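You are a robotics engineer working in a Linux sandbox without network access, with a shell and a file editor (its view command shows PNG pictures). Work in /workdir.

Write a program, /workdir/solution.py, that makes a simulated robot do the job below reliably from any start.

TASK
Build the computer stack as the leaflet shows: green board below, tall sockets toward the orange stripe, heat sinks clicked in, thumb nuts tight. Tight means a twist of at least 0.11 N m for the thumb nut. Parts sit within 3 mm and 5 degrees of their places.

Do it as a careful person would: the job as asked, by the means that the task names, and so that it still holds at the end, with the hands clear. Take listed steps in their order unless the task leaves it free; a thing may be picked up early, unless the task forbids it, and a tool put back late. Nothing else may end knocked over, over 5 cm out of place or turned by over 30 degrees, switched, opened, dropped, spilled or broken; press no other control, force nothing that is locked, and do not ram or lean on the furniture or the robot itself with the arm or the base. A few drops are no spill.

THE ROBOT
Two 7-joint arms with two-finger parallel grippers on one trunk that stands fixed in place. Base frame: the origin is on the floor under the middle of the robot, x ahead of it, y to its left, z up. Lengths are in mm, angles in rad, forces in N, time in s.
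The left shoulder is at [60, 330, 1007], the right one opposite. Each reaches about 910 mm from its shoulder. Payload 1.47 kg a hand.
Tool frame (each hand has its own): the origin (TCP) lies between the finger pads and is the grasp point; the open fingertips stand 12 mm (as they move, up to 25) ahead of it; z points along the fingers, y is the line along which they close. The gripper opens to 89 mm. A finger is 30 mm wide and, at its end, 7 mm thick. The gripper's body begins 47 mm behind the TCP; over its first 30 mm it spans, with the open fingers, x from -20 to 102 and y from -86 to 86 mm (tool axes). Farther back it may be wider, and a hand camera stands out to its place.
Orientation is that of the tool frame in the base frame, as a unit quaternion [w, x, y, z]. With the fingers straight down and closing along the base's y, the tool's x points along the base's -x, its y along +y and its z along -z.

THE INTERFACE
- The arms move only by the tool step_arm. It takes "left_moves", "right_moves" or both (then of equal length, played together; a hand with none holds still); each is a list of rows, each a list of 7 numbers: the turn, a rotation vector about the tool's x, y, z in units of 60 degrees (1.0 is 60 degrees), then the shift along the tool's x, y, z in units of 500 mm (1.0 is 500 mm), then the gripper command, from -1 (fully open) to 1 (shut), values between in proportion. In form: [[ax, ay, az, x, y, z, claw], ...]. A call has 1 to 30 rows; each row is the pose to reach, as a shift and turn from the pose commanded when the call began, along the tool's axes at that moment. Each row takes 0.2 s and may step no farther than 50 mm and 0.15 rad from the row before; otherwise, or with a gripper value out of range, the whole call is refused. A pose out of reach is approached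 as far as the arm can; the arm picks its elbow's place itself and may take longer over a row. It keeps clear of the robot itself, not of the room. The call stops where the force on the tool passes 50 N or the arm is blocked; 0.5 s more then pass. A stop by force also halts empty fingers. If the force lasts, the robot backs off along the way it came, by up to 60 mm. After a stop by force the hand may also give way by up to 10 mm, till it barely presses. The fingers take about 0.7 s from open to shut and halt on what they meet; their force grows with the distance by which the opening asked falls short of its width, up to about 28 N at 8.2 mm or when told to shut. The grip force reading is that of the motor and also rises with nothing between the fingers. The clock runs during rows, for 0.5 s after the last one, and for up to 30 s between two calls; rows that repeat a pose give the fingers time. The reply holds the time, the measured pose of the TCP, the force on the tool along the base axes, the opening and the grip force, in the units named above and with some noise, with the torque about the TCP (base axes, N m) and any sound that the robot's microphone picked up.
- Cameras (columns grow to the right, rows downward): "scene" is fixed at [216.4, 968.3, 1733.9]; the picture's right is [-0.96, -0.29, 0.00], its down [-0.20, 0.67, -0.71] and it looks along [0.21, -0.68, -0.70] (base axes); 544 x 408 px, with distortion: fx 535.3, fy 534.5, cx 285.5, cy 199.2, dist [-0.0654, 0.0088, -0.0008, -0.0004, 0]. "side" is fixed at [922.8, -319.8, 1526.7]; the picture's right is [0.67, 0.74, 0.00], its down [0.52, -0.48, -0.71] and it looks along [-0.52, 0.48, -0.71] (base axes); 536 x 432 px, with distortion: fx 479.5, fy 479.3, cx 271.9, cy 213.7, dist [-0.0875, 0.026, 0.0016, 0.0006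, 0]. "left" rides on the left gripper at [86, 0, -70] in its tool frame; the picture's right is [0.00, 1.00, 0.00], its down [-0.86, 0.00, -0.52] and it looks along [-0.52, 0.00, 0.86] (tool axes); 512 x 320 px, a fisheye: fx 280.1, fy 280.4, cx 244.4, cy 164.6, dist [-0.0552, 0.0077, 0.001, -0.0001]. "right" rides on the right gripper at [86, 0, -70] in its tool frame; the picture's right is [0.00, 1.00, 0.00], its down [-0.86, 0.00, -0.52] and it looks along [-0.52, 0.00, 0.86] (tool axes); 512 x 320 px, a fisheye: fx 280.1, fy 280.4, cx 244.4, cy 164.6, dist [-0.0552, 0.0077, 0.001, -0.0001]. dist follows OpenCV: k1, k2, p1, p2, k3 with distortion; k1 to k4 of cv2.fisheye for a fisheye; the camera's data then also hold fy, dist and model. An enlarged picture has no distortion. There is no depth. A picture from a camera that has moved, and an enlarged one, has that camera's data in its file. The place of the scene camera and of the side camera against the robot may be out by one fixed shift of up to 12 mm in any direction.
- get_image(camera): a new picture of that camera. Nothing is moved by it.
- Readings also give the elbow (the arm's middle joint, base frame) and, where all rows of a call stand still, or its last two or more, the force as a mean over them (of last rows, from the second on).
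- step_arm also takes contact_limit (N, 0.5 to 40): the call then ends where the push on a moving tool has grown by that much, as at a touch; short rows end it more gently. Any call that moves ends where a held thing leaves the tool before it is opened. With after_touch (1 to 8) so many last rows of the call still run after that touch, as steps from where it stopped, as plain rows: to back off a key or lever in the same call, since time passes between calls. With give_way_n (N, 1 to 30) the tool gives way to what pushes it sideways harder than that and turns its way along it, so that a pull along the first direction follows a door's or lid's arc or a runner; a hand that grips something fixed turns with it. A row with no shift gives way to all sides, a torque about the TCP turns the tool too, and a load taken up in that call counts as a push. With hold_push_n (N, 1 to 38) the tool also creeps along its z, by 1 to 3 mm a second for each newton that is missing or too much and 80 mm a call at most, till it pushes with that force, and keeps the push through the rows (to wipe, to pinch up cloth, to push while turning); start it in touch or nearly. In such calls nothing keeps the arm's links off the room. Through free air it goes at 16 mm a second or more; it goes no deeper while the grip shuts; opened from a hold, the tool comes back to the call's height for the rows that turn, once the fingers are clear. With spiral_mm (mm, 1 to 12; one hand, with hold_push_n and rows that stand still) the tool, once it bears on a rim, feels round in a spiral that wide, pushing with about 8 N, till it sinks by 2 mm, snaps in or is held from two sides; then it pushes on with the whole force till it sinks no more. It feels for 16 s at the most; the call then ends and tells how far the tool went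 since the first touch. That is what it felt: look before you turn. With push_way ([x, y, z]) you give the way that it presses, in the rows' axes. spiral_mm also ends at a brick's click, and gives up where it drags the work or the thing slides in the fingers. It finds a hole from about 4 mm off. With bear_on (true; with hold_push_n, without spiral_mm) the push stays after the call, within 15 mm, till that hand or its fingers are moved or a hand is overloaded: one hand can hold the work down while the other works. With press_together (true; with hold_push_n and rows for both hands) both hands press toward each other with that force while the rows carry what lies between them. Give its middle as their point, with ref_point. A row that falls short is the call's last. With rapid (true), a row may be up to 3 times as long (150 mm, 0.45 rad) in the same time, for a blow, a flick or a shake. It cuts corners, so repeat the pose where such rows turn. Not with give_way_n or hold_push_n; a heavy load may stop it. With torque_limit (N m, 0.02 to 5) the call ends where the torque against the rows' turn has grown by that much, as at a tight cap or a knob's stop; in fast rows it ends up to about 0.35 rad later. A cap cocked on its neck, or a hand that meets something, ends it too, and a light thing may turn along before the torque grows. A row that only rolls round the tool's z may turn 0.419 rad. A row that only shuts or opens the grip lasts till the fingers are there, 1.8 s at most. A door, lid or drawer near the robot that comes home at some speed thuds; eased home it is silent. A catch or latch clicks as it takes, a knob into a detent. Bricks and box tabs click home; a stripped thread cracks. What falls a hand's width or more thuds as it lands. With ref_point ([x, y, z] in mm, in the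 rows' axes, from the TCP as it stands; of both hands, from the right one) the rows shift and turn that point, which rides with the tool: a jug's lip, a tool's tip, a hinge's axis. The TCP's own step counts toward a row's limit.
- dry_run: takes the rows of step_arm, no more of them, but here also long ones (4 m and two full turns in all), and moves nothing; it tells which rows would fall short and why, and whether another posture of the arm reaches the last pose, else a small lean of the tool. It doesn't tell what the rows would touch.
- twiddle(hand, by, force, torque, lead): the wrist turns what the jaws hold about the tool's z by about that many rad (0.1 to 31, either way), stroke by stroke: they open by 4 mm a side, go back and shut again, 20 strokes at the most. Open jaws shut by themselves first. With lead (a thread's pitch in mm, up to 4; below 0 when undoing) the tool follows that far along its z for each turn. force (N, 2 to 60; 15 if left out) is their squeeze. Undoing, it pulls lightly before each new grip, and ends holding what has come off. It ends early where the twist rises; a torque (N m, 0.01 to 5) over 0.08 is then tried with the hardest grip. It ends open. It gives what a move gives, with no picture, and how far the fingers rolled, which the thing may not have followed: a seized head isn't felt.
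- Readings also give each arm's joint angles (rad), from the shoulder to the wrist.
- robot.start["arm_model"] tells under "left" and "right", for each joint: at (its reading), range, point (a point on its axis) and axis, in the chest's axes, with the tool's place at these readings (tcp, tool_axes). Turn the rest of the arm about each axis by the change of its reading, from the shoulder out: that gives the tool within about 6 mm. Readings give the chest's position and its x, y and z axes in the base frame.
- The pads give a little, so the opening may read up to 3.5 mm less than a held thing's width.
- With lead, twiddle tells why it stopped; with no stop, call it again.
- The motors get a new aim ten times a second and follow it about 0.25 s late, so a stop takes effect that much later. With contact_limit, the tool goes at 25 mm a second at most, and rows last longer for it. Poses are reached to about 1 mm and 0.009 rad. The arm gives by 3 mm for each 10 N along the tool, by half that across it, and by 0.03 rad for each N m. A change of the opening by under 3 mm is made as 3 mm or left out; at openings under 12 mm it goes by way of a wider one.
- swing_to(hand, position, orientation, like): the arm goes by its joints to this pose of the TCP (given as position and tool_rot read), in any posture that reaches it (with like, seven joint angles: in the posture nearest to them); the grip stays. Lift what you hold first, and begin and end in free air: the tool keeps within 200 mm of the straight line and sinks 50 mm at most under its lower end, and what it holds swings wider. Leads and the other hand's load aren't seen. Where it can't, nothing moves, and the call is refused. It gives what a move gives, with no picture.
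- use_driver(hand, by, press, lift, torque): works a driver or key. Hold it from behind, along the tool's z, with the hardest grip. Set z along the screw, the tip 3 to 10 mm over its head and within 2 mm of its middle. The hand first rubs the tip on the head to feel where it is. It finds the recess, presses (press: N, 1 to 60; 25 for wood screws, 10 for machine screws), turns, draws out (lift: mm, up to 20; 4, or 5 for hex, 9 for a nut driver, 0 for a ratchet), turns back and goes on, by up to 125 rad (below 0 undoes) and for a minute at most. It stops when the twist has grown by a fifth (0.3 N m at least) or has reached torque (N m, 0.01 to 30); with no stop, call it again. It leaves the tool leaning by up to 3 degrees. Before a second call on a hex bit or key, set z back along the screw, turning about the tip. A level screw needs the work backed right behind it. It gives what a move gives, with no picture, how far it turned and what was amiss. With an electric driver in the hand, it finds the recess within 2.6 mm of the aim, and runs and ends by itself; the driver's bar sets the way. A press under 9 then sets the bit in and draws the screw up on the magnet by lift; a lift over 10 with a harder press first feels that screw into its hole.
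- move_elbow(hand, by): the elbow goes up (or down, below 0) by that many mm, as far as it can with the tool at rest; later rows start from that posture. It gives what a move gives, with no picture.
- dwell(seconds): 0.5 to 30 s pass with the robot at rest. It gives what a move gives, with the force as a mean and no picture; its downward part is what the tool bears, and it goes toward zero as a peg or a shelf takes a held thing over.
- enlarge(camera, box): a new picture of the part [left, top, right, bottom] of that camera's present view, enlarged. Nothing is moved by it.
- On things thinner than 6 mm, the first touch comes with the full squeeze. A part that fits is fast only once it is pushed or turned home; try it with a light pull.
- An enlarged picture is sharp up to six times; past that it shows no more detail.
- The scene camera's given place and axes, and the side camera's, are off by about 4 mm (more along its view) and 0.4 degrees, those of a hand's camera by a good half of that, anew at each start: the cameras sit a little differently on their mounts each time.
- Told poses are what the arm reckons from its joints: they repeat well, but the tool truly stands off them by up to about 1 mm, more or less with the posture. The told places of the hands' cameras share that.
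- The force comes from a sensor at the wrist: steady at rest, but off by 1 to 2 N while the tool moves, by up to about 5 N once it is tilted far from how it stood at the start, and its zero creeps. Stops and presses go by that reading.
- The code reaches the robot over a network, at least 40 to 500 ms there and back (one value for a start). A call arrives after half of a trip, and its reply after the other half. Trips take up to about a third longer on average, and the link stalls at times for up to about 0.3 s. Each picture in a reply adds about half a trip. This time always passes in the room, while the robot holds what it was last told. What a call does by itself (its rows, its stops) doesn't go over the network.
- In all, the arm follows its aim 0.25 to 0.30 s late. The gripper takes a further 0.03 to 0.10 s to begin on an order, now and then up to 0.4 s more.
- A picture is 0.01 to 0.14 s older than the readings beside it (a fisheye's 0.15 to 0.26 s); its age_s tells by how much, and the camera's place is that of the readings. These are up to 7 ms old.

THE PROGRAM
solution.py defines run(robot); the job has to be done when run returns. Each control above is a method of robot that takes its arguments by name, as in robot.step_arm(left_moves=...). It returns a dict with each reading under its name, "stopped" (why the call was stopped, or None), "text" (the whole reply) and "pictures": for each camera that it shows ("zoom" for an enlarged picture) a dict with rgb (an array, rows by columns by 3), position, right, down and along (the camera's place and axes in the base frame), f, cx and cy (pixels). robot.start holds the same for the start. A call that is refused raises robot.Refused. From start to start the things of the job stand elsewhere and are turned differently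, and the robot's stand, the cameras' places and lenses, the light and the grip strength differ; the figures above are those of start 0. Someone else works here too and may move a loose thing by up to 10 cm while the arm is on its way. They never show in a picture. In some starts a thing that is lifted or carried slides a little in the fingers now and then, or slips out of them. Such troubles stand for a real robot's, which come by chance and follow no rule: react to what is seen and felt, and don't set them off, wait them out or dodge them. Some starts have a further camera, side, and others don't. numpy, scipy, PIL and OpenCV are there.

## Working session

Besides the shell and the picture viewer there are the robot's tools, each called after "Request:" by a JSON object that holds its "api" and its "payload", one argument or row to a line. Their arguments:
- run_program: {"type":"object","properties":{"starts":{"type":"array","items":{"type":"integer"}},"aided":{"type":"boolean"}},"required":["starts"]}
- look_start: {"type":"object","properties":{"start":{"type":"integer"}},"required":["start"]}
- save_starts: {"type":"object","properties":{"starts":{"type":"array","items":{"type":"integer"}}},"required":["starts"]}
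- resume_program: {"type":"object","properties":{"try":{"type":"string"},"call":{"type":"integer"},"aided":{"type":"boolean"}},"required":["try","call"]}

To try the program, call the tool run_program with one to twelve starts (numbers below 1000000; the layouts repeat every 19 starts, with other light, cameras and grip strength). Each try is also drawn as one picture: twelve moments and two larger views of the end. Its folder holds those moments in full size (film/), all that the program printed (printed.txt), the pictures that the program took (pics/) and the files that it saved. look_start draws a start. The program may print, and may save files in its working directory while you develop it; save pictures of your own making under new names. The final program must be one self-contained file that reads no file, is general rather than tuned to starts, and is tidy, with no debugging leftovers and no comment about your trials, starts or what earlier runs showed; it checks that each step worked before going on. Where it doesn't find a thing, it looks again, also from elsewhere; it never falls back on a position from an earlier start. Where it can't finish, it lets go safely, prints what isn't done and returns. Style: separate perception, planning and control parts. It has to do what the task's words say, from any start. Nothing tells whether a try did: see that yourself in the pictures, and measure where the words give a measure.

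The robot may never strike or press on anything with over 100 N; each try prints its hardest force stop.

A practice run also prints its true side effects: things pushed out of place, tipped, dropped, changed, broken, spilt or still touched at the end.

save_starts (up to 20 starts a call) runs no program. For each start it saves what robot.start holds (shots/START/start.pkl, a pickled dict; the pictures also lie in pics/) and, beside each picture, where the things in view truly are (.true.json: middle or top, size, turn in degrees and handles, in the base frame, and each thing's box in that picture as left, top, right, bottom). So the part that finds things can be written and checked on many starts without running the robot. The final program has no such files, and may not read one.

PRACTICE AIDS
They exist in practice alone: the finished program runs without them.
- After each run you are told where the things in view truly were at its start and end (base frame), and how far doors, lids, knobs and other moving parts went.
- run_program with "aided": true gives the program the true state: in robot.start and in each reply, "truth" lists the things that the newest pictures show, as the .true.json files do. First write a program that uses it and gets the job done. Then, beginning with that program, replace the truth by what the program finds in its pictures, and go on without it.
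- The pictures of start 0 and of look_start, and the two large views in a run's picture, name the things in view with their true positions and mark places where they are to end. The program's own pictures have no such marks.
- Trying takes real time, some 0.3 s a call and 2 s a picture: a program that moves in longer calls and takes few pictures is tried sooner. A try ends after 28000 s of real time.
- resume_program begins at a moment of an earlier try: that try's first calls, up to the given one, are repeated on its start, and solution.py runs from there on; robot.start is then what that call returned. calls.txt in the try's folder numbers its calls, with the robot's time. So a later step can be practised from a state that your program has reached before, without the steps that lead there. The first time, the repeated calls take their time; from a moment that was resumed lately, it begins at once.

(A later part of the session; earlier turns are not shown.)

View /tmp/m0.png

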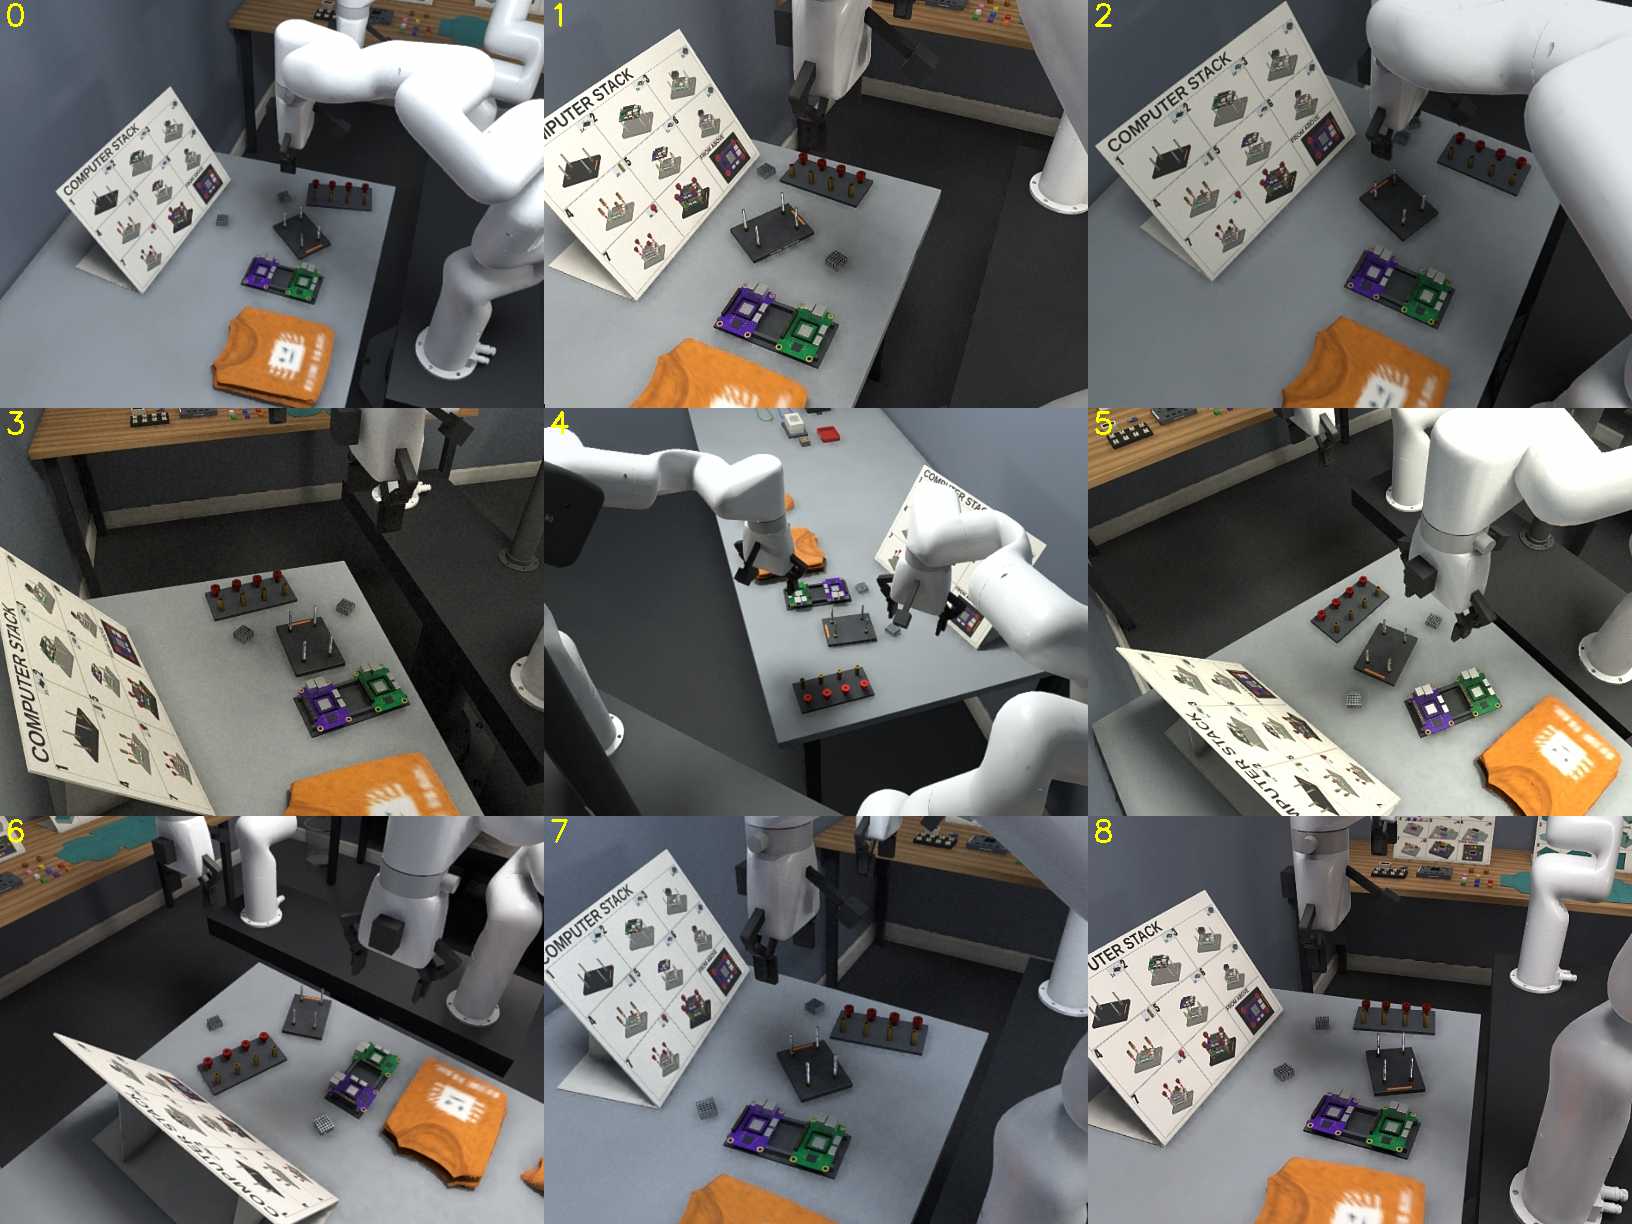

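View /tmp/m1.png

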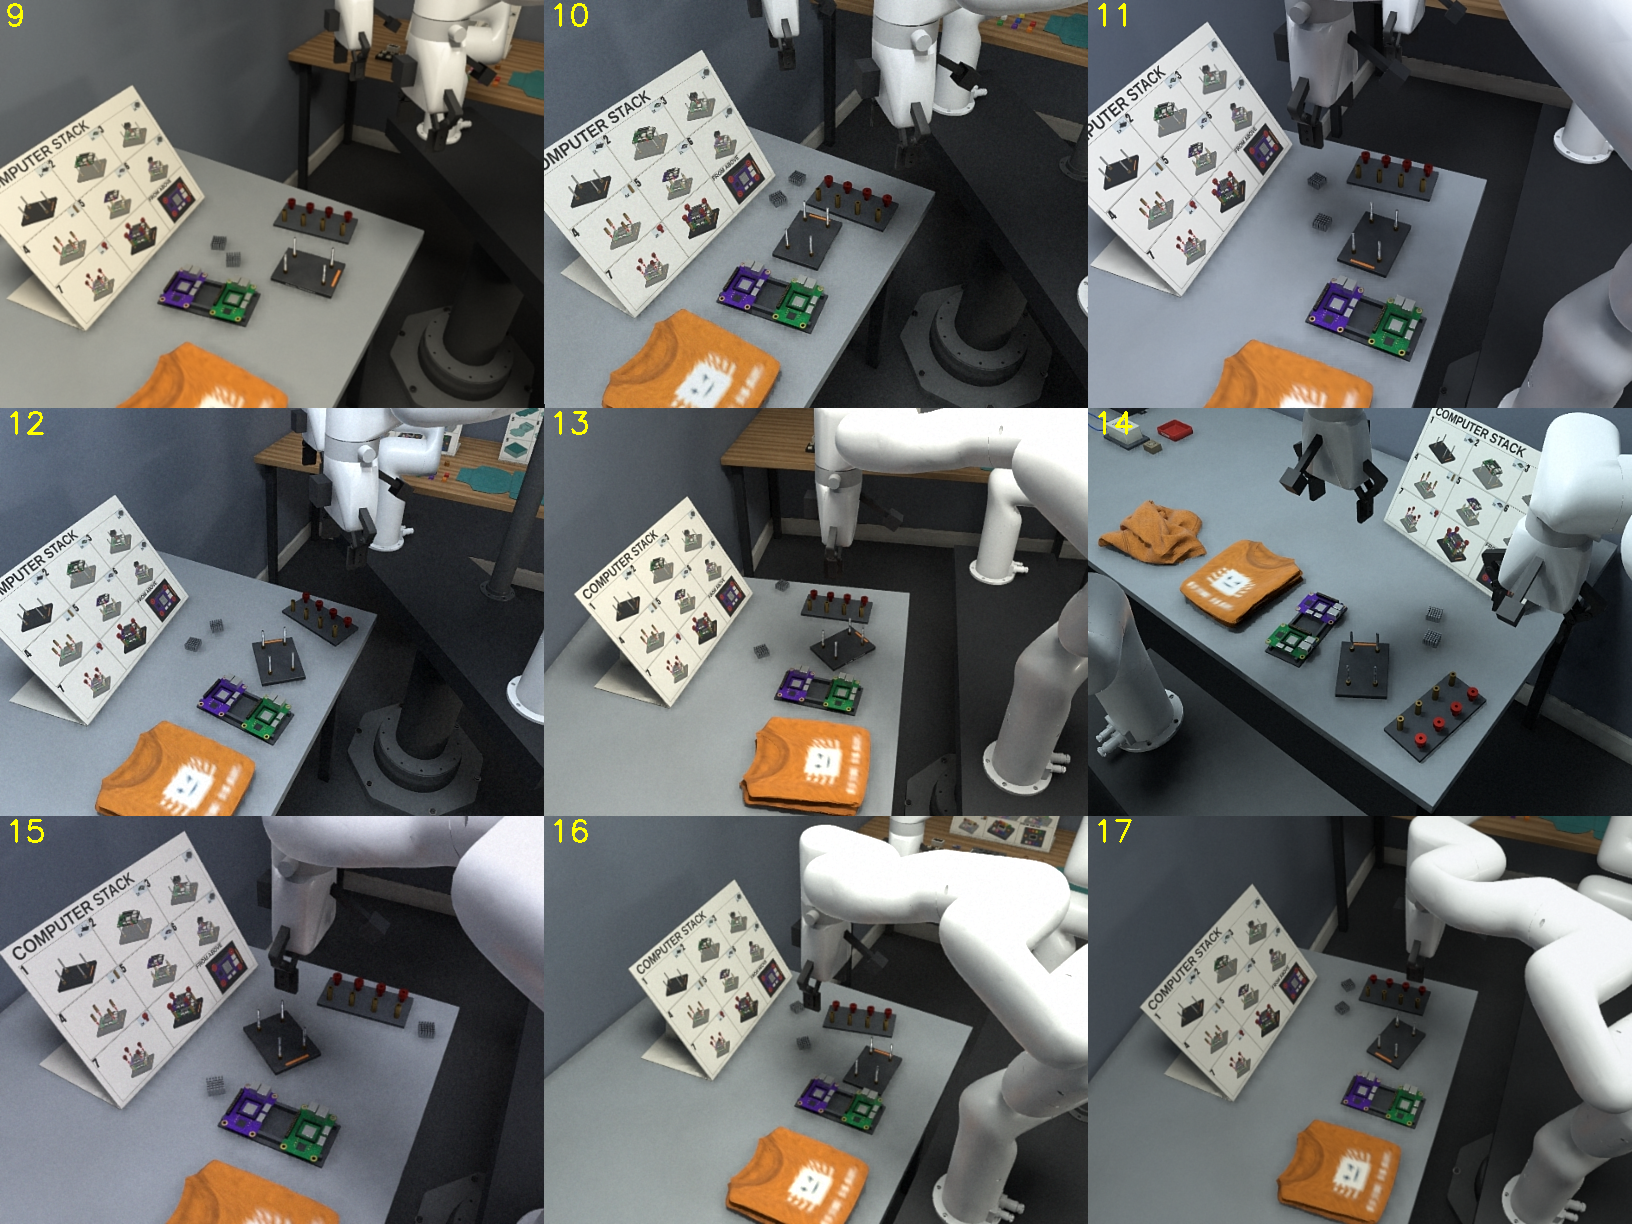

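```bash
cd /workdir; mkdir -p dev; cat > dev/common.py <<'EOF'
import numpy as np, cv2, pickle
from scipy.spatial.transform import Rotation as Rot

def q2R(q): return Rot.from_quat([q[1],q[2],q[3],q[0]]).as_matrix()
def R2q(R):
    q=Rot.from_matrix(R).as_quat(); return [float(q[3]),float(q[0]),float(q[1]),float(q[2])]
def down(yaw):
    """fingers down; yaw 0: tool x = -x base"""
    return Rot.from_euler('z',yaw).as_matrix()@np.diag([-1.,1,-1])
class Arm:
    def __init__(s,robot,h):
        s.r=robot; s.h=h; s.last=robot.start
        s.p=np.array(robot.start[h+'_position'],float); s.R=q2R(robot.start[h+'_tool_rot']); s.g=-1
    def rows(s,p,R,g,step=45,astep=0.14,hold=0):
        d=s.R.T@(np.array(p,float)-s.p); w=Rot.from_matrix(s.R.T@R).as_rotvec()
        n=max(1,int(np.ceil(max(np.linalg.norm(d)/step,np.linalg.norm(w)/astep))))
        return [list(w*k/n/(np.pi/3))+list(d*k/n/500)+[g] for k in list(range(1,n+1))+[n]*hold]
    def go(s,p=None,R=None,g=None,step=45,hold=0,**kw):
        p=s.p if p is None else np.array(p,float); R=s.R if R is None else R; g=s.g if g is None else g
        rows=s.rows(p,R,g,step,hold=hold)
        if len(rows)>30:
            w=Rot.from_matrix(s.R.T@R).as_rotvec()
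            s.go((s.p+p)/2,s.R@Rot.from_rotvec(w/2).as_matrix(),g,step,**kw)
            return s.go(p,R,g,step,hold,**kw)
        o=s.r.step_arm(**{s.h+'_moves':[[float(x) for x in r] for r in rows]},**kw)
        s.g=g; s.last=o
        if o['stopped']:
            print('STOP',o['stopped']); s.sync()
        else: s.p,s.R=p,R
        return o
    def sync(s):
        s.p=np.array(s.last[s.h+'_position'],float); s.R=q2R(s.last[s.h+'_tool_rot'])
EOF
cat > dev/e1.py <<'EOF'
def run(robot):
    L=Arm(robot,'left')
    o=robot.enlarge(camera='scene',box=[50,80,240,300]); print(o['text'])
    o=L.go([520,160,1020],down(0)@Rot.from_euler('y',-0.0).as_matrix()); print(o['text'], o.keys(), o['pictures'].keys())
    R=down(0)@Rot.from_euler('y',0.45).as_matrix()
    print(R)
    o=L.go([560,160,1000],R); print(o['text'])
    o=robot.get_image(camera='left'); print(o['text'])
    R=Rot.from_euler('y',-0.5).as_matrix()@down(0)
    o=L.go([600,160,930],R); print(o['text'])
    o=robot.get_image(camera='left'); print(o['text'])
    for box in ([80,0,250,110],[170,0,340,110],[260,0,430,110],[80,90,250,200],[170,90,340,200],[260,90,430,200],[80,180,250,290],[170,180,340,290],[260,180,430,290]):
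        o=robot.enlarge(camera='left',box=box); print(o['text'], {k:(v.shape if k=='rgb' else v) for k,v in o['pictures']['zoom'].items()})
EOF
cat dev/common.py dev/e1.py > solution.py
```

```text
(no output)
```

Request:
{"api": "run_program", "payload": {
  "starts": [0],
  "aided": true
}}

```text
start 0: the program ran to its end; ended at 10 s after 15 calls; force stops 0; side effects: none; picture: runs/002_start0/film.png
truly, at the start (base frame, mm): stack base middle [432.0, 106.0, 772.0], turned 138.0 degrees; green circuit board middle [387.0, 251.0, 765.0], turned -92.0 degrees; purple circuit board middle [487.0, 248.0, 765.0], turned -92.0 degrees; brass sleeve middle [304.0, -46.0, 763.0], turned -80.0 degrees; brass sleeve middle [347.0, -38.0, 763.0], turned -80.0 degrees; brass sleeve middle [390.0, -31.0, 763.0], turned -80.0 degrees; brass sleeve middle [434.0, -23.0, 763.0], turned -80.0 degrees; heat sink middle [512.0, -11.0, 748.0], turned 131.0 degrees; heat sink middle [638.0, 115.0, 748.0], turned -76.0 degrees; thumb nut middle [311.0, -91.0, 760.0], turned 100.0 degrees; thumb nut middle [355.0, -84.0, 760.0], turned 100.0 degrees; thumb nut middle [398.0, -76.0, 760.0], turned 100.0 degrees; thumb nut middle [442.0, -69.0, 760.0], turned 100.0 degrees; board rest middle [437.0, 250.0, 748.0], turned -92.0 degrees; peg holder middle [373.0, -57.0, 748.0], turned -80.0 degrees; stack leaflet middle [796.0, 158.0, 873.0], turned -97.0 degrees
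truly, at the end (base frame, mm): stack base middle [432.0, 106.0, 772.0], turned 138.0 degrees; green circuit board middle [387.0, 251.0, 765.0], turned -92.0 degrees; purple circuit board middle [487.0, 248.0, 765.0], turned -92.0 degrees; brass sleeve middle [304.0, -46.0, 763.0], turned -80.0 degrees; brass sleeve middle [347.0, -38.0, 763.0], turned -80.0 degrees; brass sleeve middle [390.0, -31.0, 763.0], turned -80.0 degrees; brass sleeve middle [434.0, -23.0, 763.0], turned -80.0 degrees; heat sink middle [512.0, -11.0, 748.0], turned 131.0 degrees; heat sink middle [638.0, 115.0, 748.0], turned -76.0 degrees; thumb nut middle [311.0, -91.0, 760.0], turned 100.0 degrees; thumb nut middle [355.0, -84.0, 760.0], turned 100.0 degrees; thumb nut middle [398.0, -76.0, 760.0], turned 100.0 degrees; thumb nut middle [442.0, -69.0, 760.0], turned 100.0 degrees; stack leaflet middle [796.0, 158.0, 873.0], turned -97.0 degrees; board rest middle [437.0, 250.0, 748.0], turned -92.0 degrees; peg holder middle [373.0, -57.0, 748.0], turned -80.0 degrees
5, 'age_s': 0.226, 'rgb': (512, 512, 3)}
2.47 times; it has an f, cx and cy of its own {'position': array([492.3, 160. , 950.3]), 'right': array([ 0.0046,  1.    , -0.0023]), 'down': array([ 5.065e-01, -3.000e-04,  8.622e-01]), 'along': array([ 0.8622, -0.0052, -0.5065]), 'f': 692.4, 'cx': 220.8, 'cy': 574.3, 'age_s': 0.25, 'rgb': (512, 512, 3)}
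1.96 times; it has an f, cx and cy of its own {'position': array([492.3, 160. , 950.3]), 'right': array([ 0.0046,  1.    , -0.0023]), 'down': array([ 5.064e-01, -2.000e-04,  8.622e-01]), 'along': array([ 0.8622, -0.0051, -0.5064]), 'f': 549.2, 'cx': -31.2, 'cy': 550.8, 'age_s': 0.24, 'rgb': (512, 512, 3)}
2.52 times; it has an f, cx and cy of its own {'position': array([492.3, 160. , 950.3]), 'right': array([ 0.0046,  1.    , -0.0023]), 'down': array([ 5.064e-01, -3.000e-04,  8.622e-01]), 'along': array([ 0.8622, -0.0052, -0.5064]), 'f': 704.8, 'cx': 497.1, 'cy': 316.4, 'age_s': 0.234, 'rgb': (512, 512, 3)}
2.81 times; it has an f, cx and cy of its own {'position': array([492.3, 160. , 950.3]), 'right': array([ 0.0046,  1.    , -0.0023]), 'down': array([ 5.064e-01, -3.000e-04,  8.622e-01]), 'along': array([ 0.8622, -0.0052, -0.5064]), 'f': 788.1, 'cx': 221.3, 'cy': 316.5, 'age_s': 0.225, 'rgb': (512, 512, 3)}
2.34 times; it has an f, cx and cy of its own {'position': array([492.3, 160. , 950.3]), 'right': array([ 0.0045,  1.    , -0.0023]), 'down': array([ 5.065e-01, -2.000e-04,  8.622e-01]), 'along': array([ 0.8622, -0.0051, -0.5065]), 'f': 655.6, 'cx': -36.9, 'cy': 315.2, 'age_s': 0.252, 'rgb': (512, 512, 3)}
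2.35 times; it has an f, cx and cy of its own {'position': array([492.3, 160. , 950.3]), 'right': array([ 0.0046,  1.    , -0.0023]), 'down': array([ 5.064e-01, -3.000e-04,  8.622e-01]), 'along': array([ 0.8622, -0.0052, -0.5064]), 'f': 658.4, 'cx': 497.5, 'cy': 48.0, 'age_s': 0.246, 'rgb': (512, 512, 3)}
2.66 times; it has an f, cx and cy of its own {'position': array([492.3, 160. , 950.3]), 'right': array([ 0.0046,  1.    , -0.0023]), 'down': array([ 5.064e-01, -3.000e-04,  8.622e-01]), 'along': array([ 0.8622, -0.0052, -0.5064]), 'f': 743.9, 'cx': 221.1, 'cy': 44.9, 'age_s': 0.227, 'rgb': (512, 512, 3)}
2.16 times; it has an f, cx and cy of its own {'position': array([492.3, 160. , 950.3]), 'right': array([ 0.0045,  1.    , -0.0023]), 'down': array([ 5.065e-01, -2.000e-04,  8.622e-01]), 'along': array([ 0.8622, -0.0051, -0.5065]), 'f': 605.4, 'cx': -34.1, 'cy': 54.9, 'age_s': 0.241, 'rgb': (512, 512, 3)}
```

```bash
cd /workdir; ls runs runs/002_start0 runs/002_start0/*; cat runs/002_start0/calls.txt; head -c 5000 runs/002_start0/printed.txt
```

```text
runs/002_start0/calls.txt
runs/002_start0/film.png
runs/002_start0/printed.txt
runs/002_start0/solution.py

runs:
002_start0

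runs/002_start0:
calls.txt
film
film.png
pics
printed.txt
solution.py

runs/002_start0/film:
00_0s.png
01_0s.png
02_0s.png
03_6s.png
04_6s.png
05_6s.png
06_6s.png
07_6s.png
08_6s.png
09_10s.png
10_10s.png
11_10s.png

runs/002_start0/pics:
000_left.json
000_left.png
000_right.json
000_right.png
000_scene.json
000_scene.png
000_side.json
000_side.png
001_zoom.json
001_zoom.png
004_left.json
004_left.png
007_left.json
007_left.png
008_zoom.json
008_zoom.png
009_zoom.json
009_zoom.png
010_zoom.json
010_zoom.png
011_zoom.json
011_zoom.png
012_zoom.json
012_zoom.png
013_zoom.json
013_zoom.png
014_zoom.json
014_zoom.png
015_zoom.json
015_zoom.png
016_zoom.json
016_zoom.png
1 0.2 s enlarge
2 1.5 s step_arm
3 3.2 s step_arm
4 3.5 s get_image
5 5.8 s step_arm
6 6.1 s get_image
7 6.4 s enlarge
8 6.8 s enlarge
9 7.2 s enlarge
10 7.6 s enlarge
11 8.0 s enlarge
12 8.3 s enlarge
13 8.7 s enlarge
14 9.1 s enlarge
15 9.4 s enlarge
1.83 times; it has an f, cx and cy of its own
t: 1.5
left_position: [520.9, 159.8, 1020.8]
left_tool_rot: [-0.002, 0.0, 1.0, 0.0]
left_ft_force: [-0.2, -0.1, 0.7]
left_torque: [0.01, -0.03, -0.01]
left_width: 88.8
left_grasp_force: 0.0
left_joint angles: [0.897, 0.054, -0.559, 1.831, 0.031, 1.267, -2.81]
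left_elbow: [119.2, 299.9, 1297.2]
right_position: [407.1, -220.0, 1030.9]
right_tool_rot: [0.001, 0.0, 1.0, 0.0]
right_ft_force: [0.0, 0.4, 0.2]
right_torque: [-0.05, 0.0, 0.0]
right_width: 88.8
right_grasp_force: 0.1
right_joint angles: [1.368, -0.635, -0.82, 2.217, -0.457, 1.408, -2.407]
right_elbow: [68.0, -479.9, 1264.1]
left joints allow a turn about the tool's z of: [0.175, -5.76]
chest position: [0.3, 0.1, 1006.9]
chest axes: [[1.0, 0.0, 0.0], [0.0, 1.0, 0.0], [0.0, 0.0, 1.0]] dict_keys(['stopped', 'text', 't', 'left_position', 'left_tool_rot', 'left_ft_force', 'left_torque', 'left_width', 'left_grasp_force', 'left_joint angles', 'left_elbow', 'right_position', 'right_tool_rot', 'right_ft_force', 'right_torque', 'right_width', 'right_grasp_force', 'right_joint angles', 'right_elbow', "left joints allow a turn about the tool's z of", 'chest position', 'chest axes', 'truth', 'pictures']) dict_keys([])
[[-0.9004471   0.         -0.43496553]
 [ 0.          1.          0.        ]
 [ 0.43496553  0.         -0.9004471 ]]
t: 3.2
left_position: [560.8, 159.5, 999.5]
left_tool_rot: [-0.222, 0.001, 0.975, 0.0]
left_ft_force: [0.0, -0.4, 0.2]
left_torque: [0.06, -0.02, -0.02]
left_width: 88.8
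left_grasp_force: 0.1
left_joint angles: [0.562, 0.67, -0.508, 1.049, 0.365, 1.937, -3.011]
left_elbow: [258.1, 236.0, 1207.8]
right_position: [407.0, -220.0, 1030.9]
right_tool_rot: [0.001, 0.0, 1.0, 0.0]
right_ft_force: [-0.1, 0.0, 0.3]
right_torque: [-0.01, -0.01, 0.0]
right_width: 88.8
right_grasp_force: 0.1
right_joint angles: [1.368, -0.637, -0.82, 2.217, -0.457, 1.408, -2.405]
right_elbow: [68.0, -479.9, 1264.1]
left joints allow a turn about the tool's z of: [0.0, -6.283]
chest position: [0.3, 0.1, 1006.9]
chest axes: [[1.0, 0.0, 0.0], [0.0, 1.0, 0.0], [0.0, 0.0, 1.0]]
taken
t: 5.8
left_position: [600.4, 158.8, 929.8]
left_tool_rot: [0.245, 0.003, 0.969, -0.002]
left_ft_force: [0.2, 1.2, 0.3]
left_torque: [-0.15, 0.04, -0.09]
left_width: 88.8
left_grasp_force: 0.0
left_joint angles: [1.016, 0.145, -0.696, 2.208, -0.187, 0.358, -2.641]
left_elbow: [131.9, 278.0, 1291.1]
right_position: [407.0, -220.0, 1030.9]
right_tool_rot: [0.001, 0.0, 1.0, 0.0]
right_ft_force: [0.0, -0.1, 0.3]
right_torque: [0.01, 0.02, 0.0]
right_width: 88.8
right_grasp_force: 0.0
right_joint angles: [1.368, -0.635, -0.82, 2.217, -0.456, 1.408, -2.407]
right_elbow: [68.0, -479.9, 1264.1]
left joints allow a turn about the tool's z of: [0.524, -6.283]
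chest position: [0.2, 0.1, 1006.9]
chest axes: [[1.0, 0.0, 0.0], [0.0, 1.0, 0.0], [0.0, 0.0, 1.0]]
taken
2.16 times; it has an f, cx and cy of its own {'position': array([492.2, 160. , 950.2]), 'right': array([ 0.0047,  1.    , -0.0022]), 'down': array([ 5.065e-01, -4.000e-04,  8.622e-01]), 'along': array([ 0.8622, -0.0052, -0.5065]), 'f': 604.7, 'cx': 497.8, 'cy': 564.5, 'age_s': 0.226, 'rgb': (512, 512, 3)}
2.47 times; it has an f, cx and cy of its own {'position': array([492.3, 160. , 950.3]), 'right': array([ 0.0046,  1.    , -0.0023]), 'down': array([ 5.065e-01, -3.000e-04,  8.622e-01]), 'along': array([ 0.8622, -0.0052, -0.5065]), 'f': 692.4, 'cx': 220.8, 'cy': 574.3, 'age_s': 0.25, 'rgb': (512, 512, 3)}
1.96 times; it has an f, cx and cy of its own {'position': array([492.3, 160. , 950.3]), 'right': array([ 0.0046,  1.    , -0.0023]), 'down': array([ 5.064e-01, -2.000e-04,  8.622e-01]), 'along': array([ 0.8622, -0.0051, -0.5064]), 'f': 549.2, 'cx': -31.2, 'cy': 550.8, 'age_s': 0.24, 'rgb': (512, 512, 3)}
2.52 times; it has an f, cx and cy of its own {'position': array([492.3, 160. , 950.3]), 'right': array([ 0.0046,  1.    , -0.0023]), 'down': array([ 5.064e-01, -3.000e-04,  8.622e-01]), 'along': array([ 0.8622, -0.0052, -0.5064]), 'f': 704.8, 'cx': 497.1, 'cy': 316.4, 'age_s': 0.234, 'rgb': (512, 512, 3)}
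2.81 times; it has an f, cx and cy of its own {'position': array([492.3, 160. , 950.3]), 'right': array([ 0.0046,  1.    , -0.0023]), 'down': array([ 5.064e-01, -3.000e-04,  8.622e-01]), 'along': array([ 0.8622, -0.0052, -0.5064]), 'f': 788.1, 'cx': 221.3, 'cy': 316.5, 'age_s': 0.225, 'rgb': (512, 512, 3)}
2.34 times; it has an f, cx and cy of its own {'position': array([492.3, 160. , 950.3]), 'right': array([ 0.0045,  1.    , -0.0023]), 'down': array([ 5.065e-01, -2.000e-04,  8.622e-01]), 'along': array([ 0.8622, -0.0051, -0.5065]), 'f': 655.6, 'cx': -36.9, 'cy': 315.2, 'age_s': 0.252, 'rgb': (512, 512, 3)}
2.35 times; it has an f, cx and cy of its own {'position': array([492.3, 160. , 950.3]), 'right': array([ 0.0046,  1.    , -0.0023]), 'down': array([ 5.064e-01, -3.000e-04,  8.622e-01]), 'along': array([ 0.8622, -0.0052, -0.5064]), 'f': 658.4, 'cx': 497.5, 'cy': 48.0, 'age_s': 0.246, '
```

View /workdir/runs/002_start0/film.png

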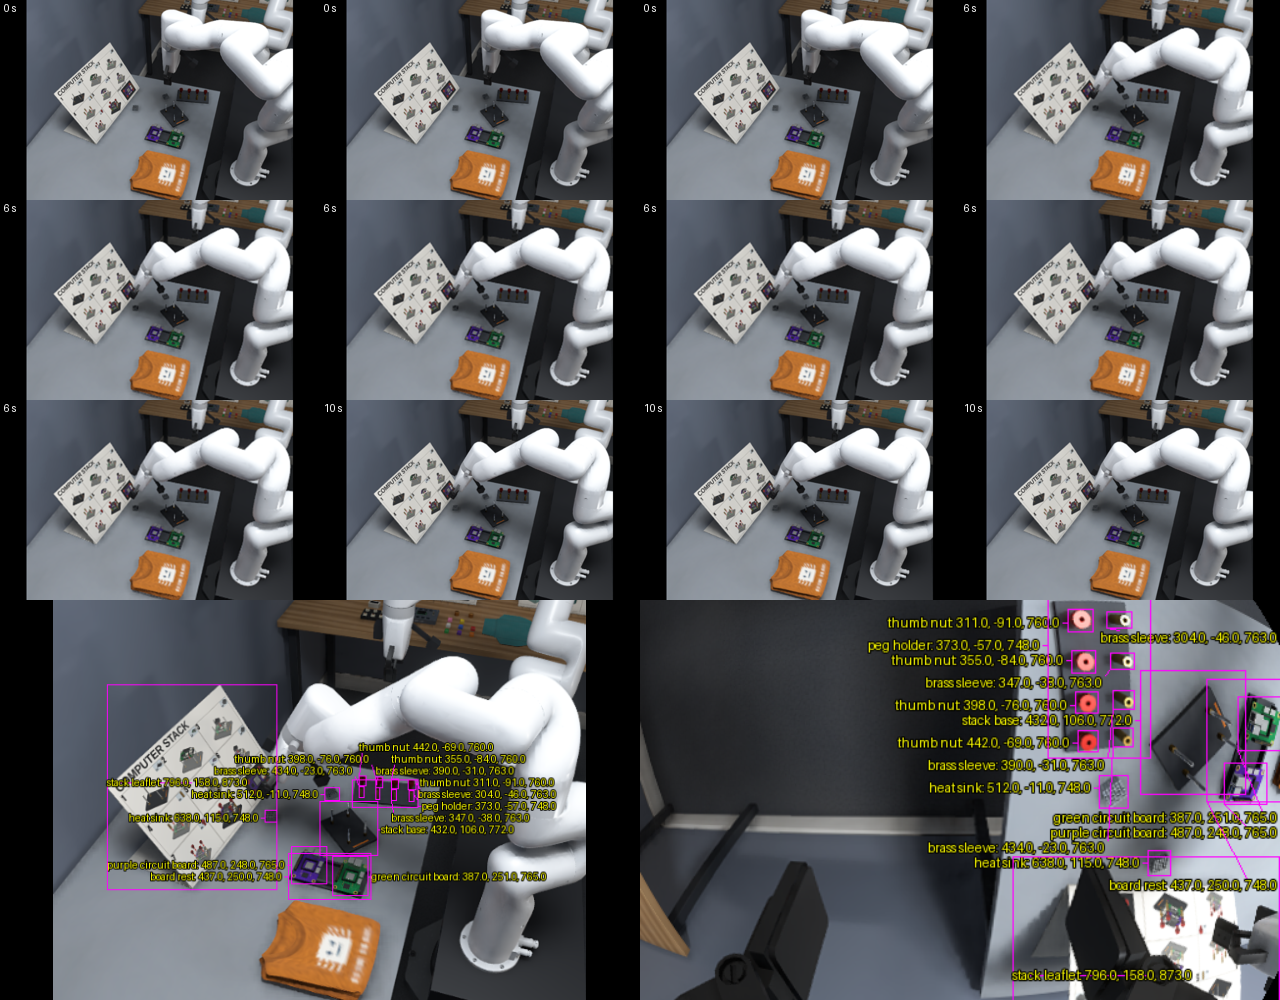

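```bash
cd /workdir; cat > dev/mont.py <<'EOF'
import sys, cv2, numpy as np
def mont(files, out, cols=3, rot=False, size=None):
    ims=[cv2.imread(f) for f in files]
    if rot: ims=[cv2.rotate(i,cv2.ROTATE_180) for i in ims]
    if size: ims=[cv2.resize(i,None,fx=size/max(i.shape[:2]),fy=size/max(i.shape[:2]),interpolation=cv2.INTER_AREA if size<512 else cv2.INTER_CUBIC) for i in ims]
    H=max(i.shape[0] for i in ims); W=max(i.shape[1] for i in ims)
    n=len(ims); rows=-(-n//cols)
    M=np.zeros((rows*H,cols*W,3),np.uint8)
    for k,i in enumerate(ims):
        i=i.copy(); cv2.putText(i,files[k].split('/')[-1][:-4],(4,14),0,0.5,(0,255,255),1)
        M[k//cols*H:k//cols*H+i.shape[0],k%cols*W:k%cols*W+i.shape[1]]=i
    cv2.imwrite(out,M)
if __name__=='__main__':
    import argparse
    a=argparse.ArgumentParser(); a.add_argument('f',nargs='+'); a.add_argument('-c',type=int,default=3); a.add_argument('-r',action='store_true'); a.add_argument('-s',type=int); a.add_argument('-o',default='/tmp/m.png')
    a=a.parse_args(); mont(a.f,a.o,a.c,a.r,a.s)
EOF
cd runs/002_start0/pics; python3 ../../../dev/mont.py -r 016_zoom.png 015_zoom.png 014_zoom.png 013_zoom.png 012_zoom.png 011_zoom.png 010_zoom.png 009_zoom.png 008_zoom.png
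```

```text
(no output)
```

View /tmp/m.png

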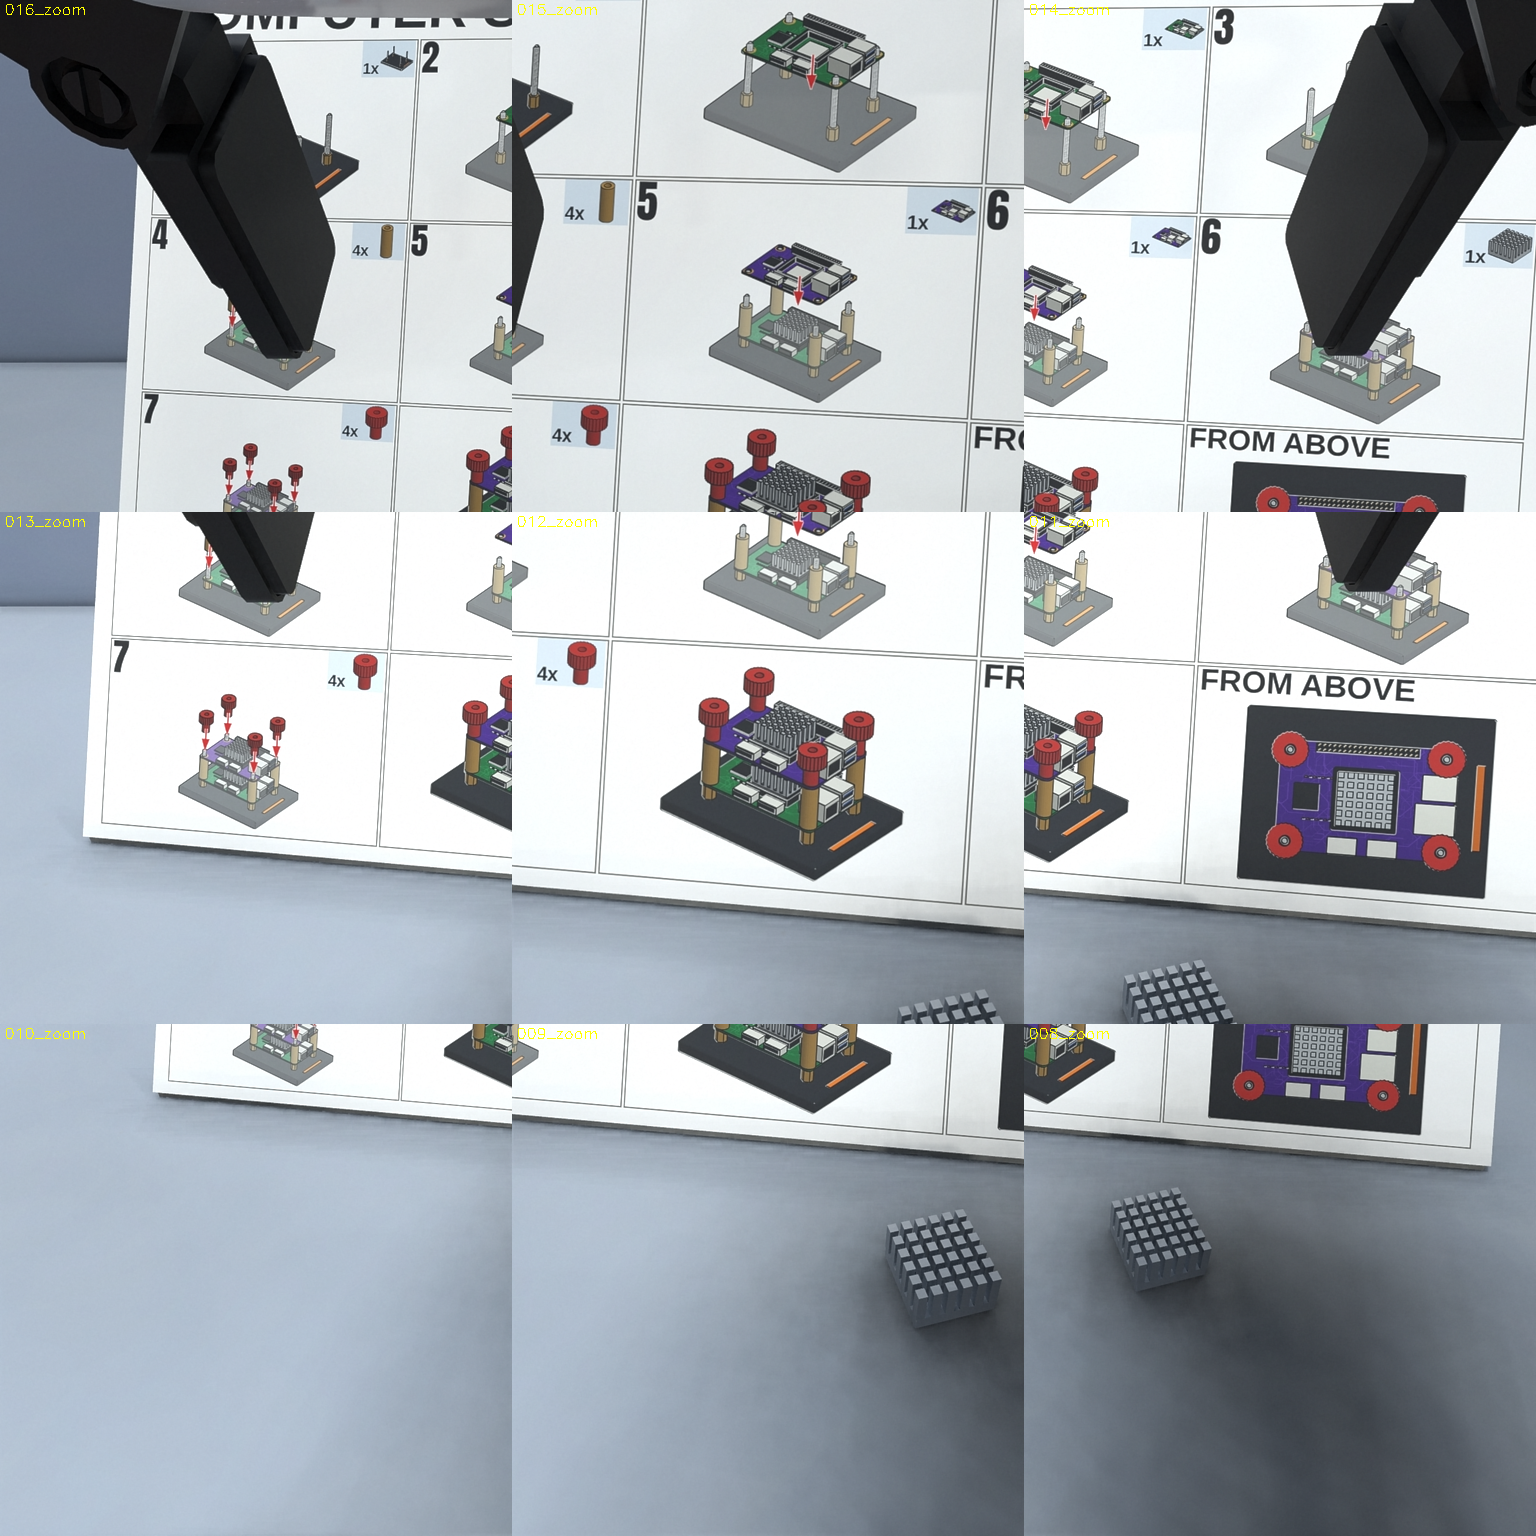

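```bash
cd /workdir; cat >> dev/common.py <<'EOF'

CAM_P=np.array([86.,0,-70]); CAM_TILT=np.arctan2(0.517,0.856)
def view_pose(target,dist,yaw,pitch):
    """camera looks at target; pitch = angle of the view from straight down (CAM_TILT = fingers down)"""
    R=Rot.from_euler('z',yaw).as_matrix()@Rot.from_euler('y',CAM_TILT-pitch).as_matrix()@np.diag([-1.,1,-1])
    al=R@np.array([-0.517,0,0.856])
    return np.array(target)-al*dist-R@CAM_P,R
def project(c,P):
    P=np.atleast_2d(np.asarray(P,float))-np.asarray(c['position'])
    x,y,z=P@np.asarray(c['right']),P@np.asarray(c['down']),P@np.asarray(c['along'])
    fy=c.get('fy',c['f'])
    if c.get('model')=='fisheye':
        r=np.hypot(x,y)+1e-12; t=np.arctan2(r,z); k=c['dist']
        td=t*(1+k[0]*t**2+k[1]*t**4+k[2]*t**6+k[3]*t**8)
        u,v=x/r*td,y/r*td
    else:
        u,v=x/z,y/z
        if 'dist' in c:
            k=c['dist']; r2=u*u+v*v; s=1+k[0]*r2+k[1]*r2*r2+k[4]*r2**3
            u,v=u*s+2*k[2]*u*v+k[3]*(r2+2*u*u),v*s+k[2]*(r2+2*v*v)+2*k[3]*u*v
    return np.stack([c['f']*u+c['cx'],fy*v+c['cy']],1)
EOF
cat > dev/e2.py <<'EOF'
def run(robot):
    L=Arm(robot,'left')
    def shot(t,d,yaw,pitch,half):
        p,R=view_pose(t,d,yaw,pitch)
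        o=L.go(p,R,hold=1)
        o=robot.get_image(camera='left'); c=o['pictures']['left']
        u,v=project(c,t)[0]; h=half/d*280
        o=robot.enlarge(camera='left',box=[int(u-h),int(v-h),int(u+h),int(v+h)]); print(t,p.round(),o['text'], o.keys())
    shot([387,251,758],190,0,0,52)
    shot([387,251,758],190,0,0.6,52)
    shot([487,248,758],190,0,0,52)
    shot([487,248,758],190,0,0.6,52)
    shot([432,106,758],220,0,0,80)
    shot([432,106,770],230,0,0.6,80)
    shot([512,-11,748],190,0,0,25)
    shot([512,-11,748],190,0,0.6,25)
    shot([420,-50,760],190,0,0,55)
    shot([420,-50,760],190,0,0.6,55)
    L.go([430,100,950],down(0))
    shot([432,106,770],250,-1.5,0.8,80)
    shot([437,250,758],250,-1.5,0.8,100)
    shot([487,248,758],220,-1.5,0.8,50)
    shot([400,-60,760],230,-1.5,0.9,50)
    L.go([430,100,950],down(0))
    for g in (-1,0,0.5,1):
        o=L.go(g=g,hold=4); print(g,o['left_width'],o['left_grasp_force'])
        robot.get_image(camera='left')
EOF
cat dev/common.py dev/e2.py > solution.py
```

```text
(no output)
```

Request:
{"api": "run_program", "payload": {
  "starts": [0],
  "aided": true
}}

```text
start 0: the program crashed; ended at 38 s after 37 calls; force stops 0; side effects: none; picture: runs/003_start0/film.png
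truly, at the start (base frame, mm): stack base middle [432.0, 106.0, 772.0], turned 138.0 degrees; green circuit board middle [387.0, 251.0, 765.0], turned -92.0 degrees; purple circuit board middle [487.0, 248.0, 765.0], turned -92.0 degrees; brass sleeve middle [304.0, -46.0, 763.0], turned -80.0 degrees; brass sleeve middle [347.0, -38.0, 763.0], turned -80.0 degrees; brass sleeve middle [390.0, -31.0, 763.0], turned -80.0 degrees; brass sleeve middle [434.0, -23.0, 763.0], turned -80.0 degrees; heat sink middle [512.0, -11.0, 748.0], turned 131.0 degrees; heat sink middle [638.0, 115.0, 748.0], turned -76.0 degrees; thumb nut middle [311.0, -91.0, 760.0], turned 100.0 degrees; thumb nut middle [355.0, -84.0, 760.0], turned 100.0 degrees; thumb nut middle [398.0, -76.0, 760.0], turned 100.0 degrees; thumb nut middle [442.0, -69.0, 760.0], turned 100.0 degrees; board rest middle [437.0, 250.0, 748.0], turned -92.0 degrees; peg holder middle [373.0, -57.0, 748.0], turned -80.0 degrees; stack leaflet middle [796.0, 158.0, 873.0], turned -97.0 degrees
truly, at the end (base frame, mm): stack base middle [432.0, 106.0, 772.0], turned 138.0 degrees; green circuit board middle [387.0, 251.0, 765.0], turned -92.0 degrees; purple circuit board middle [487.0, 248.0, 765.0], turned -92.0 degrees; brass sleeve middle [304.0, -46.0, 763.0], turned -80.0 degrees; brass sleeve middle [347.0, -38.0, 763.0], turned -80.0 degrees; brass sleeve middle [390.0, -31.0, 763.0], turned -80.0 degrees; brass sleeve middle [434.0, -23.0, 763.0], turned -80.0 degrees; heat sink middle [512.0, -11.0, 748.0], turned 131.0 degrees; heat sink middle [638.0, 115.0, 748.0], turned -76.0 degrees; thumb nut middle [311.0, -91.0, 760.0], turned 100.0 degrees; thumb nut middle [355.0, -84.0, 760.0], turned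 100.0 degrees; thumb nut middle [398.0, -76.0, 760.0], turned 100.0 degrees; thumb nut middle [442.0, -69.0, 760.0], turned 100.0 degrees; board rest middle [437.0, 250.0, 748.0], turned -92.0 degrees; peg holder middle [373.0, -57.0, 748.0], turned -80.0 degrees; folded orange t-shirt middle [395.0, 445.0, 771.0], turned -89.0 degrees
cy of its own dict_keys(['stopped', 'text', '3.12 times; it has an f, cx and cy of its own', 'truth', 'pictures'])
[487, 248, 758] [524. 248. 844.] 3.12 times; it has an f, cx and cy of its own dict_keys(['stopped', 'text', '3.12 times; it has an f, cx and cy of its own', 'truth', 'pictures'])
[487, 248, 758] [470. 248. 850.] 3.15 times; it has an f, cx and cy of its own dict_keys(['stopped', 'text', '3.15 times; it has an f, cx and cy of its own', 'truth', 'pictures'])
[432, 106, 758] [469. 106. 874.] 2.24 times; it has an f, cx and cy of its own dict_keys(['stopped', 'text', '2.24 times; it has an f, cx and cy of its own', 'truth', 'pictures'])
[432, 106, 770] [392. 106. 895.] 2.37 times; it has an f, cx and cy of its own dict_keys(['stopped', 'text', '2.37 times; it has an f, cx and cy of its own', 'truth', 'pictures'])
[512, -11, 748] [549. -11. 834.] 6.82 times; it has an f, cx and cy of its own dict_keys(['stopped', 'text', '6.82 times; it has an f, cx and cy of its own', 'truth', 'pictures'])
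[512, -11, 748] [495. -11. 840.] 6.82 times; it has an f, cx and cy of its own dict_keys(['stopped', 'text', '6.82 times; it has an f, cx and cy of its own', 'truth', 'pictures'])
[420, -50, 760] [457. -50. 846.] 2.95 times; it has an f, cx and cy of its own dict_keys(['stopped', 'text', '2.95 times; it has an f, cx and cy of its own', 'truth', 'pictures'])
[420, -50, 760] [403. -50. 852.] 2.95 times; it has an f, cx and cy of its own dict_keys(['stopped', 'text', '2.95 times; it has an f, cx and cy of its own', 'truth', 'pictures'])
[432, 106, 770] [426. 184. 898.] 2.58 times; it has an f, cx and cy of its own dict_keys(['stopped', 'text', '2.58 times; it has an f, cx and cy of its own', 'truth', 'pictures'])
Traceback (most recent call last):
  File "solution.py", line 74, in run
    shot([437,250,758],250,-1.5,0.8,100)
    ~~~~^^^^^^^^^^^^^^^^^^^^^^^^^^^^^^^^
  File "solution.py", line 61, in shot
    o=robot.enlarge(camera='left',box=[int(u-h),int(v-h),int(u+h),int(v+h)]); print(t,p.round(),o['text'], o.keys())
Refused: -111 is not a number from 0 to 320
```

```bash
cd /workdir/runs/003_start0; cat printed.txt | cut -c1-200 | head -20; ls pics; cd pics;  python3 ../../../dev/mont.py $(ls *zoom.png | head -6); python3 ../../../dev/mont.py $(ls *zoom.png | tail -n +7) -o /tmp/m2.png; cat $(ls *zoom.json | head -1)
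```

```text
[387, 251, 758] [424. 251. 844.] 3.14 times; it has an f, cx and cy of its own dict_keys(['stopped', 'text', '3.14 times; it has an f, cx and cy of its own', 'truth', 'pictures'])
[387, 251, 758] [370. 251. 850.] 3.12 times; it has an f, cx and cy of its own dict_keys(['stopped', 'text', '3.12 times; it has an f, cx and cy of its own', 'truth', 'pictures'])
[487, 248, 758] [524. 248. 844.] 3.12 times; it has an f, cx and cy of its own dict_keys(['stopped', 'text', '3.12 times; it has an f, cx and cy of its own', 'truth', 'pictures'])
[487, 248, 758] [470. 248. 850.] 3.15 times; it has an f, cx and cy of its own dict_keys(['stopped', 'text', '3.15 times; it has an f, cx and cy of its own', 'truth', 'pictures'])
[432, 106, 758] [469. 106. 874.] 2.24 times; it has an f, cx and cy of its own dict_keys(['stopped', 'text', '2.24 times; it has an f, cx and cy of its own', 'truth', 'pictures'])
[432, 106, 770] [392. 106. 895.] 2.37 times; it has an f, cx and cy of its own dict_keys(['stopped', 'text', '2.37 times; it has an f, cx and cy of its own', 'truth', 'pictures'])
[512, -11, 748] [549. -11. 834.] 6.82 times; it has an f, cx and cy of its own dict_keys(['stopped', 'text', '6.82 times; it has an f, cx and cy of its own', 'truth', 'pictures'])
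[512, -11, 748] [495. -11. 840.] 6.82 times; it has an f, cx and cy of its own dict_keys(['stopped', 'text', '6.82 times; it has an f, cx and cy of its own', 'truth', 'pictures'])
[420, -50, 760] [457. -50. 846.] 2.95 times; it has an f, cx and cy of its own dict_keys(['stopped', 'text', '2.95 times; it has an f, cx and cy of its own', 'truth', 'pictures'])
[420, -50, 760] [403. -50. 852.] 2.95 times; it has an f, cx and cy of its own dict_keys(['stopped', 'text', '2.95 times; it has an f, cx and cy of its own', 'truth', 'pictures'])
[432, 106, 770] [426. 184. 898.] 2.58 times; it has an f, cx and cy of its own dict_keys(['stopped', 'text', '2.58 times; it has an f, cx and cy of its own', 'truth', 'pictures'])
Traceback (most recent call last):
  File "solution.py", line 74, in run
    shot([437,250,758],250,-1.5,0.8,100)
    ~~~~^^^^^^^^^^^^^^^^^^^^^^^^^^^^^^^^
  File "solution.py", line 61, in shot
000_left.json
000_left.png
000_right.json
000_right.png
000_scene.json
000_scene.png
000_side.json
000_side.png
002_left.json
002_left.png
003_zoom.json
003_zoom.png
005_left.json
005_left.png
007_zoom.json
007_zoom.png
009_left.json
009_left.png
010_zoom.json
010_zoom.png
013_left.json
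013_left.png
014_zoom.json
014_zoom.png
016_left.json
016_left.png
017_zoom.json
017_zoom.png
020_left.json
020_left.png
021_zoom.json
021_zoom.png
023_left.json
023_left.png
024_zoom.json
024_zoom.png
027_left.json
027_left.png
028_zoom.json
028_zoom.png
030_left.json
030_left.png
031_zoom.json
031_zoom.png
034_left.json
034_left.png
035_zoom.json
035_zoom.png
039_left.json
039_left.png
040_zoom.json
040_zoom.png
042_left.json
042_left.png
{"position": [387.6, 251.1, 947.7], "right": [0.0013, 1.0, -0.0069], "down": [1.0, -0.0012, 0.0027], "along": [0.0027, -0.0069, -1.0], "f": 880.4, "cx": 252.0, "cy": 263.2, "age_s": 0.229}
```

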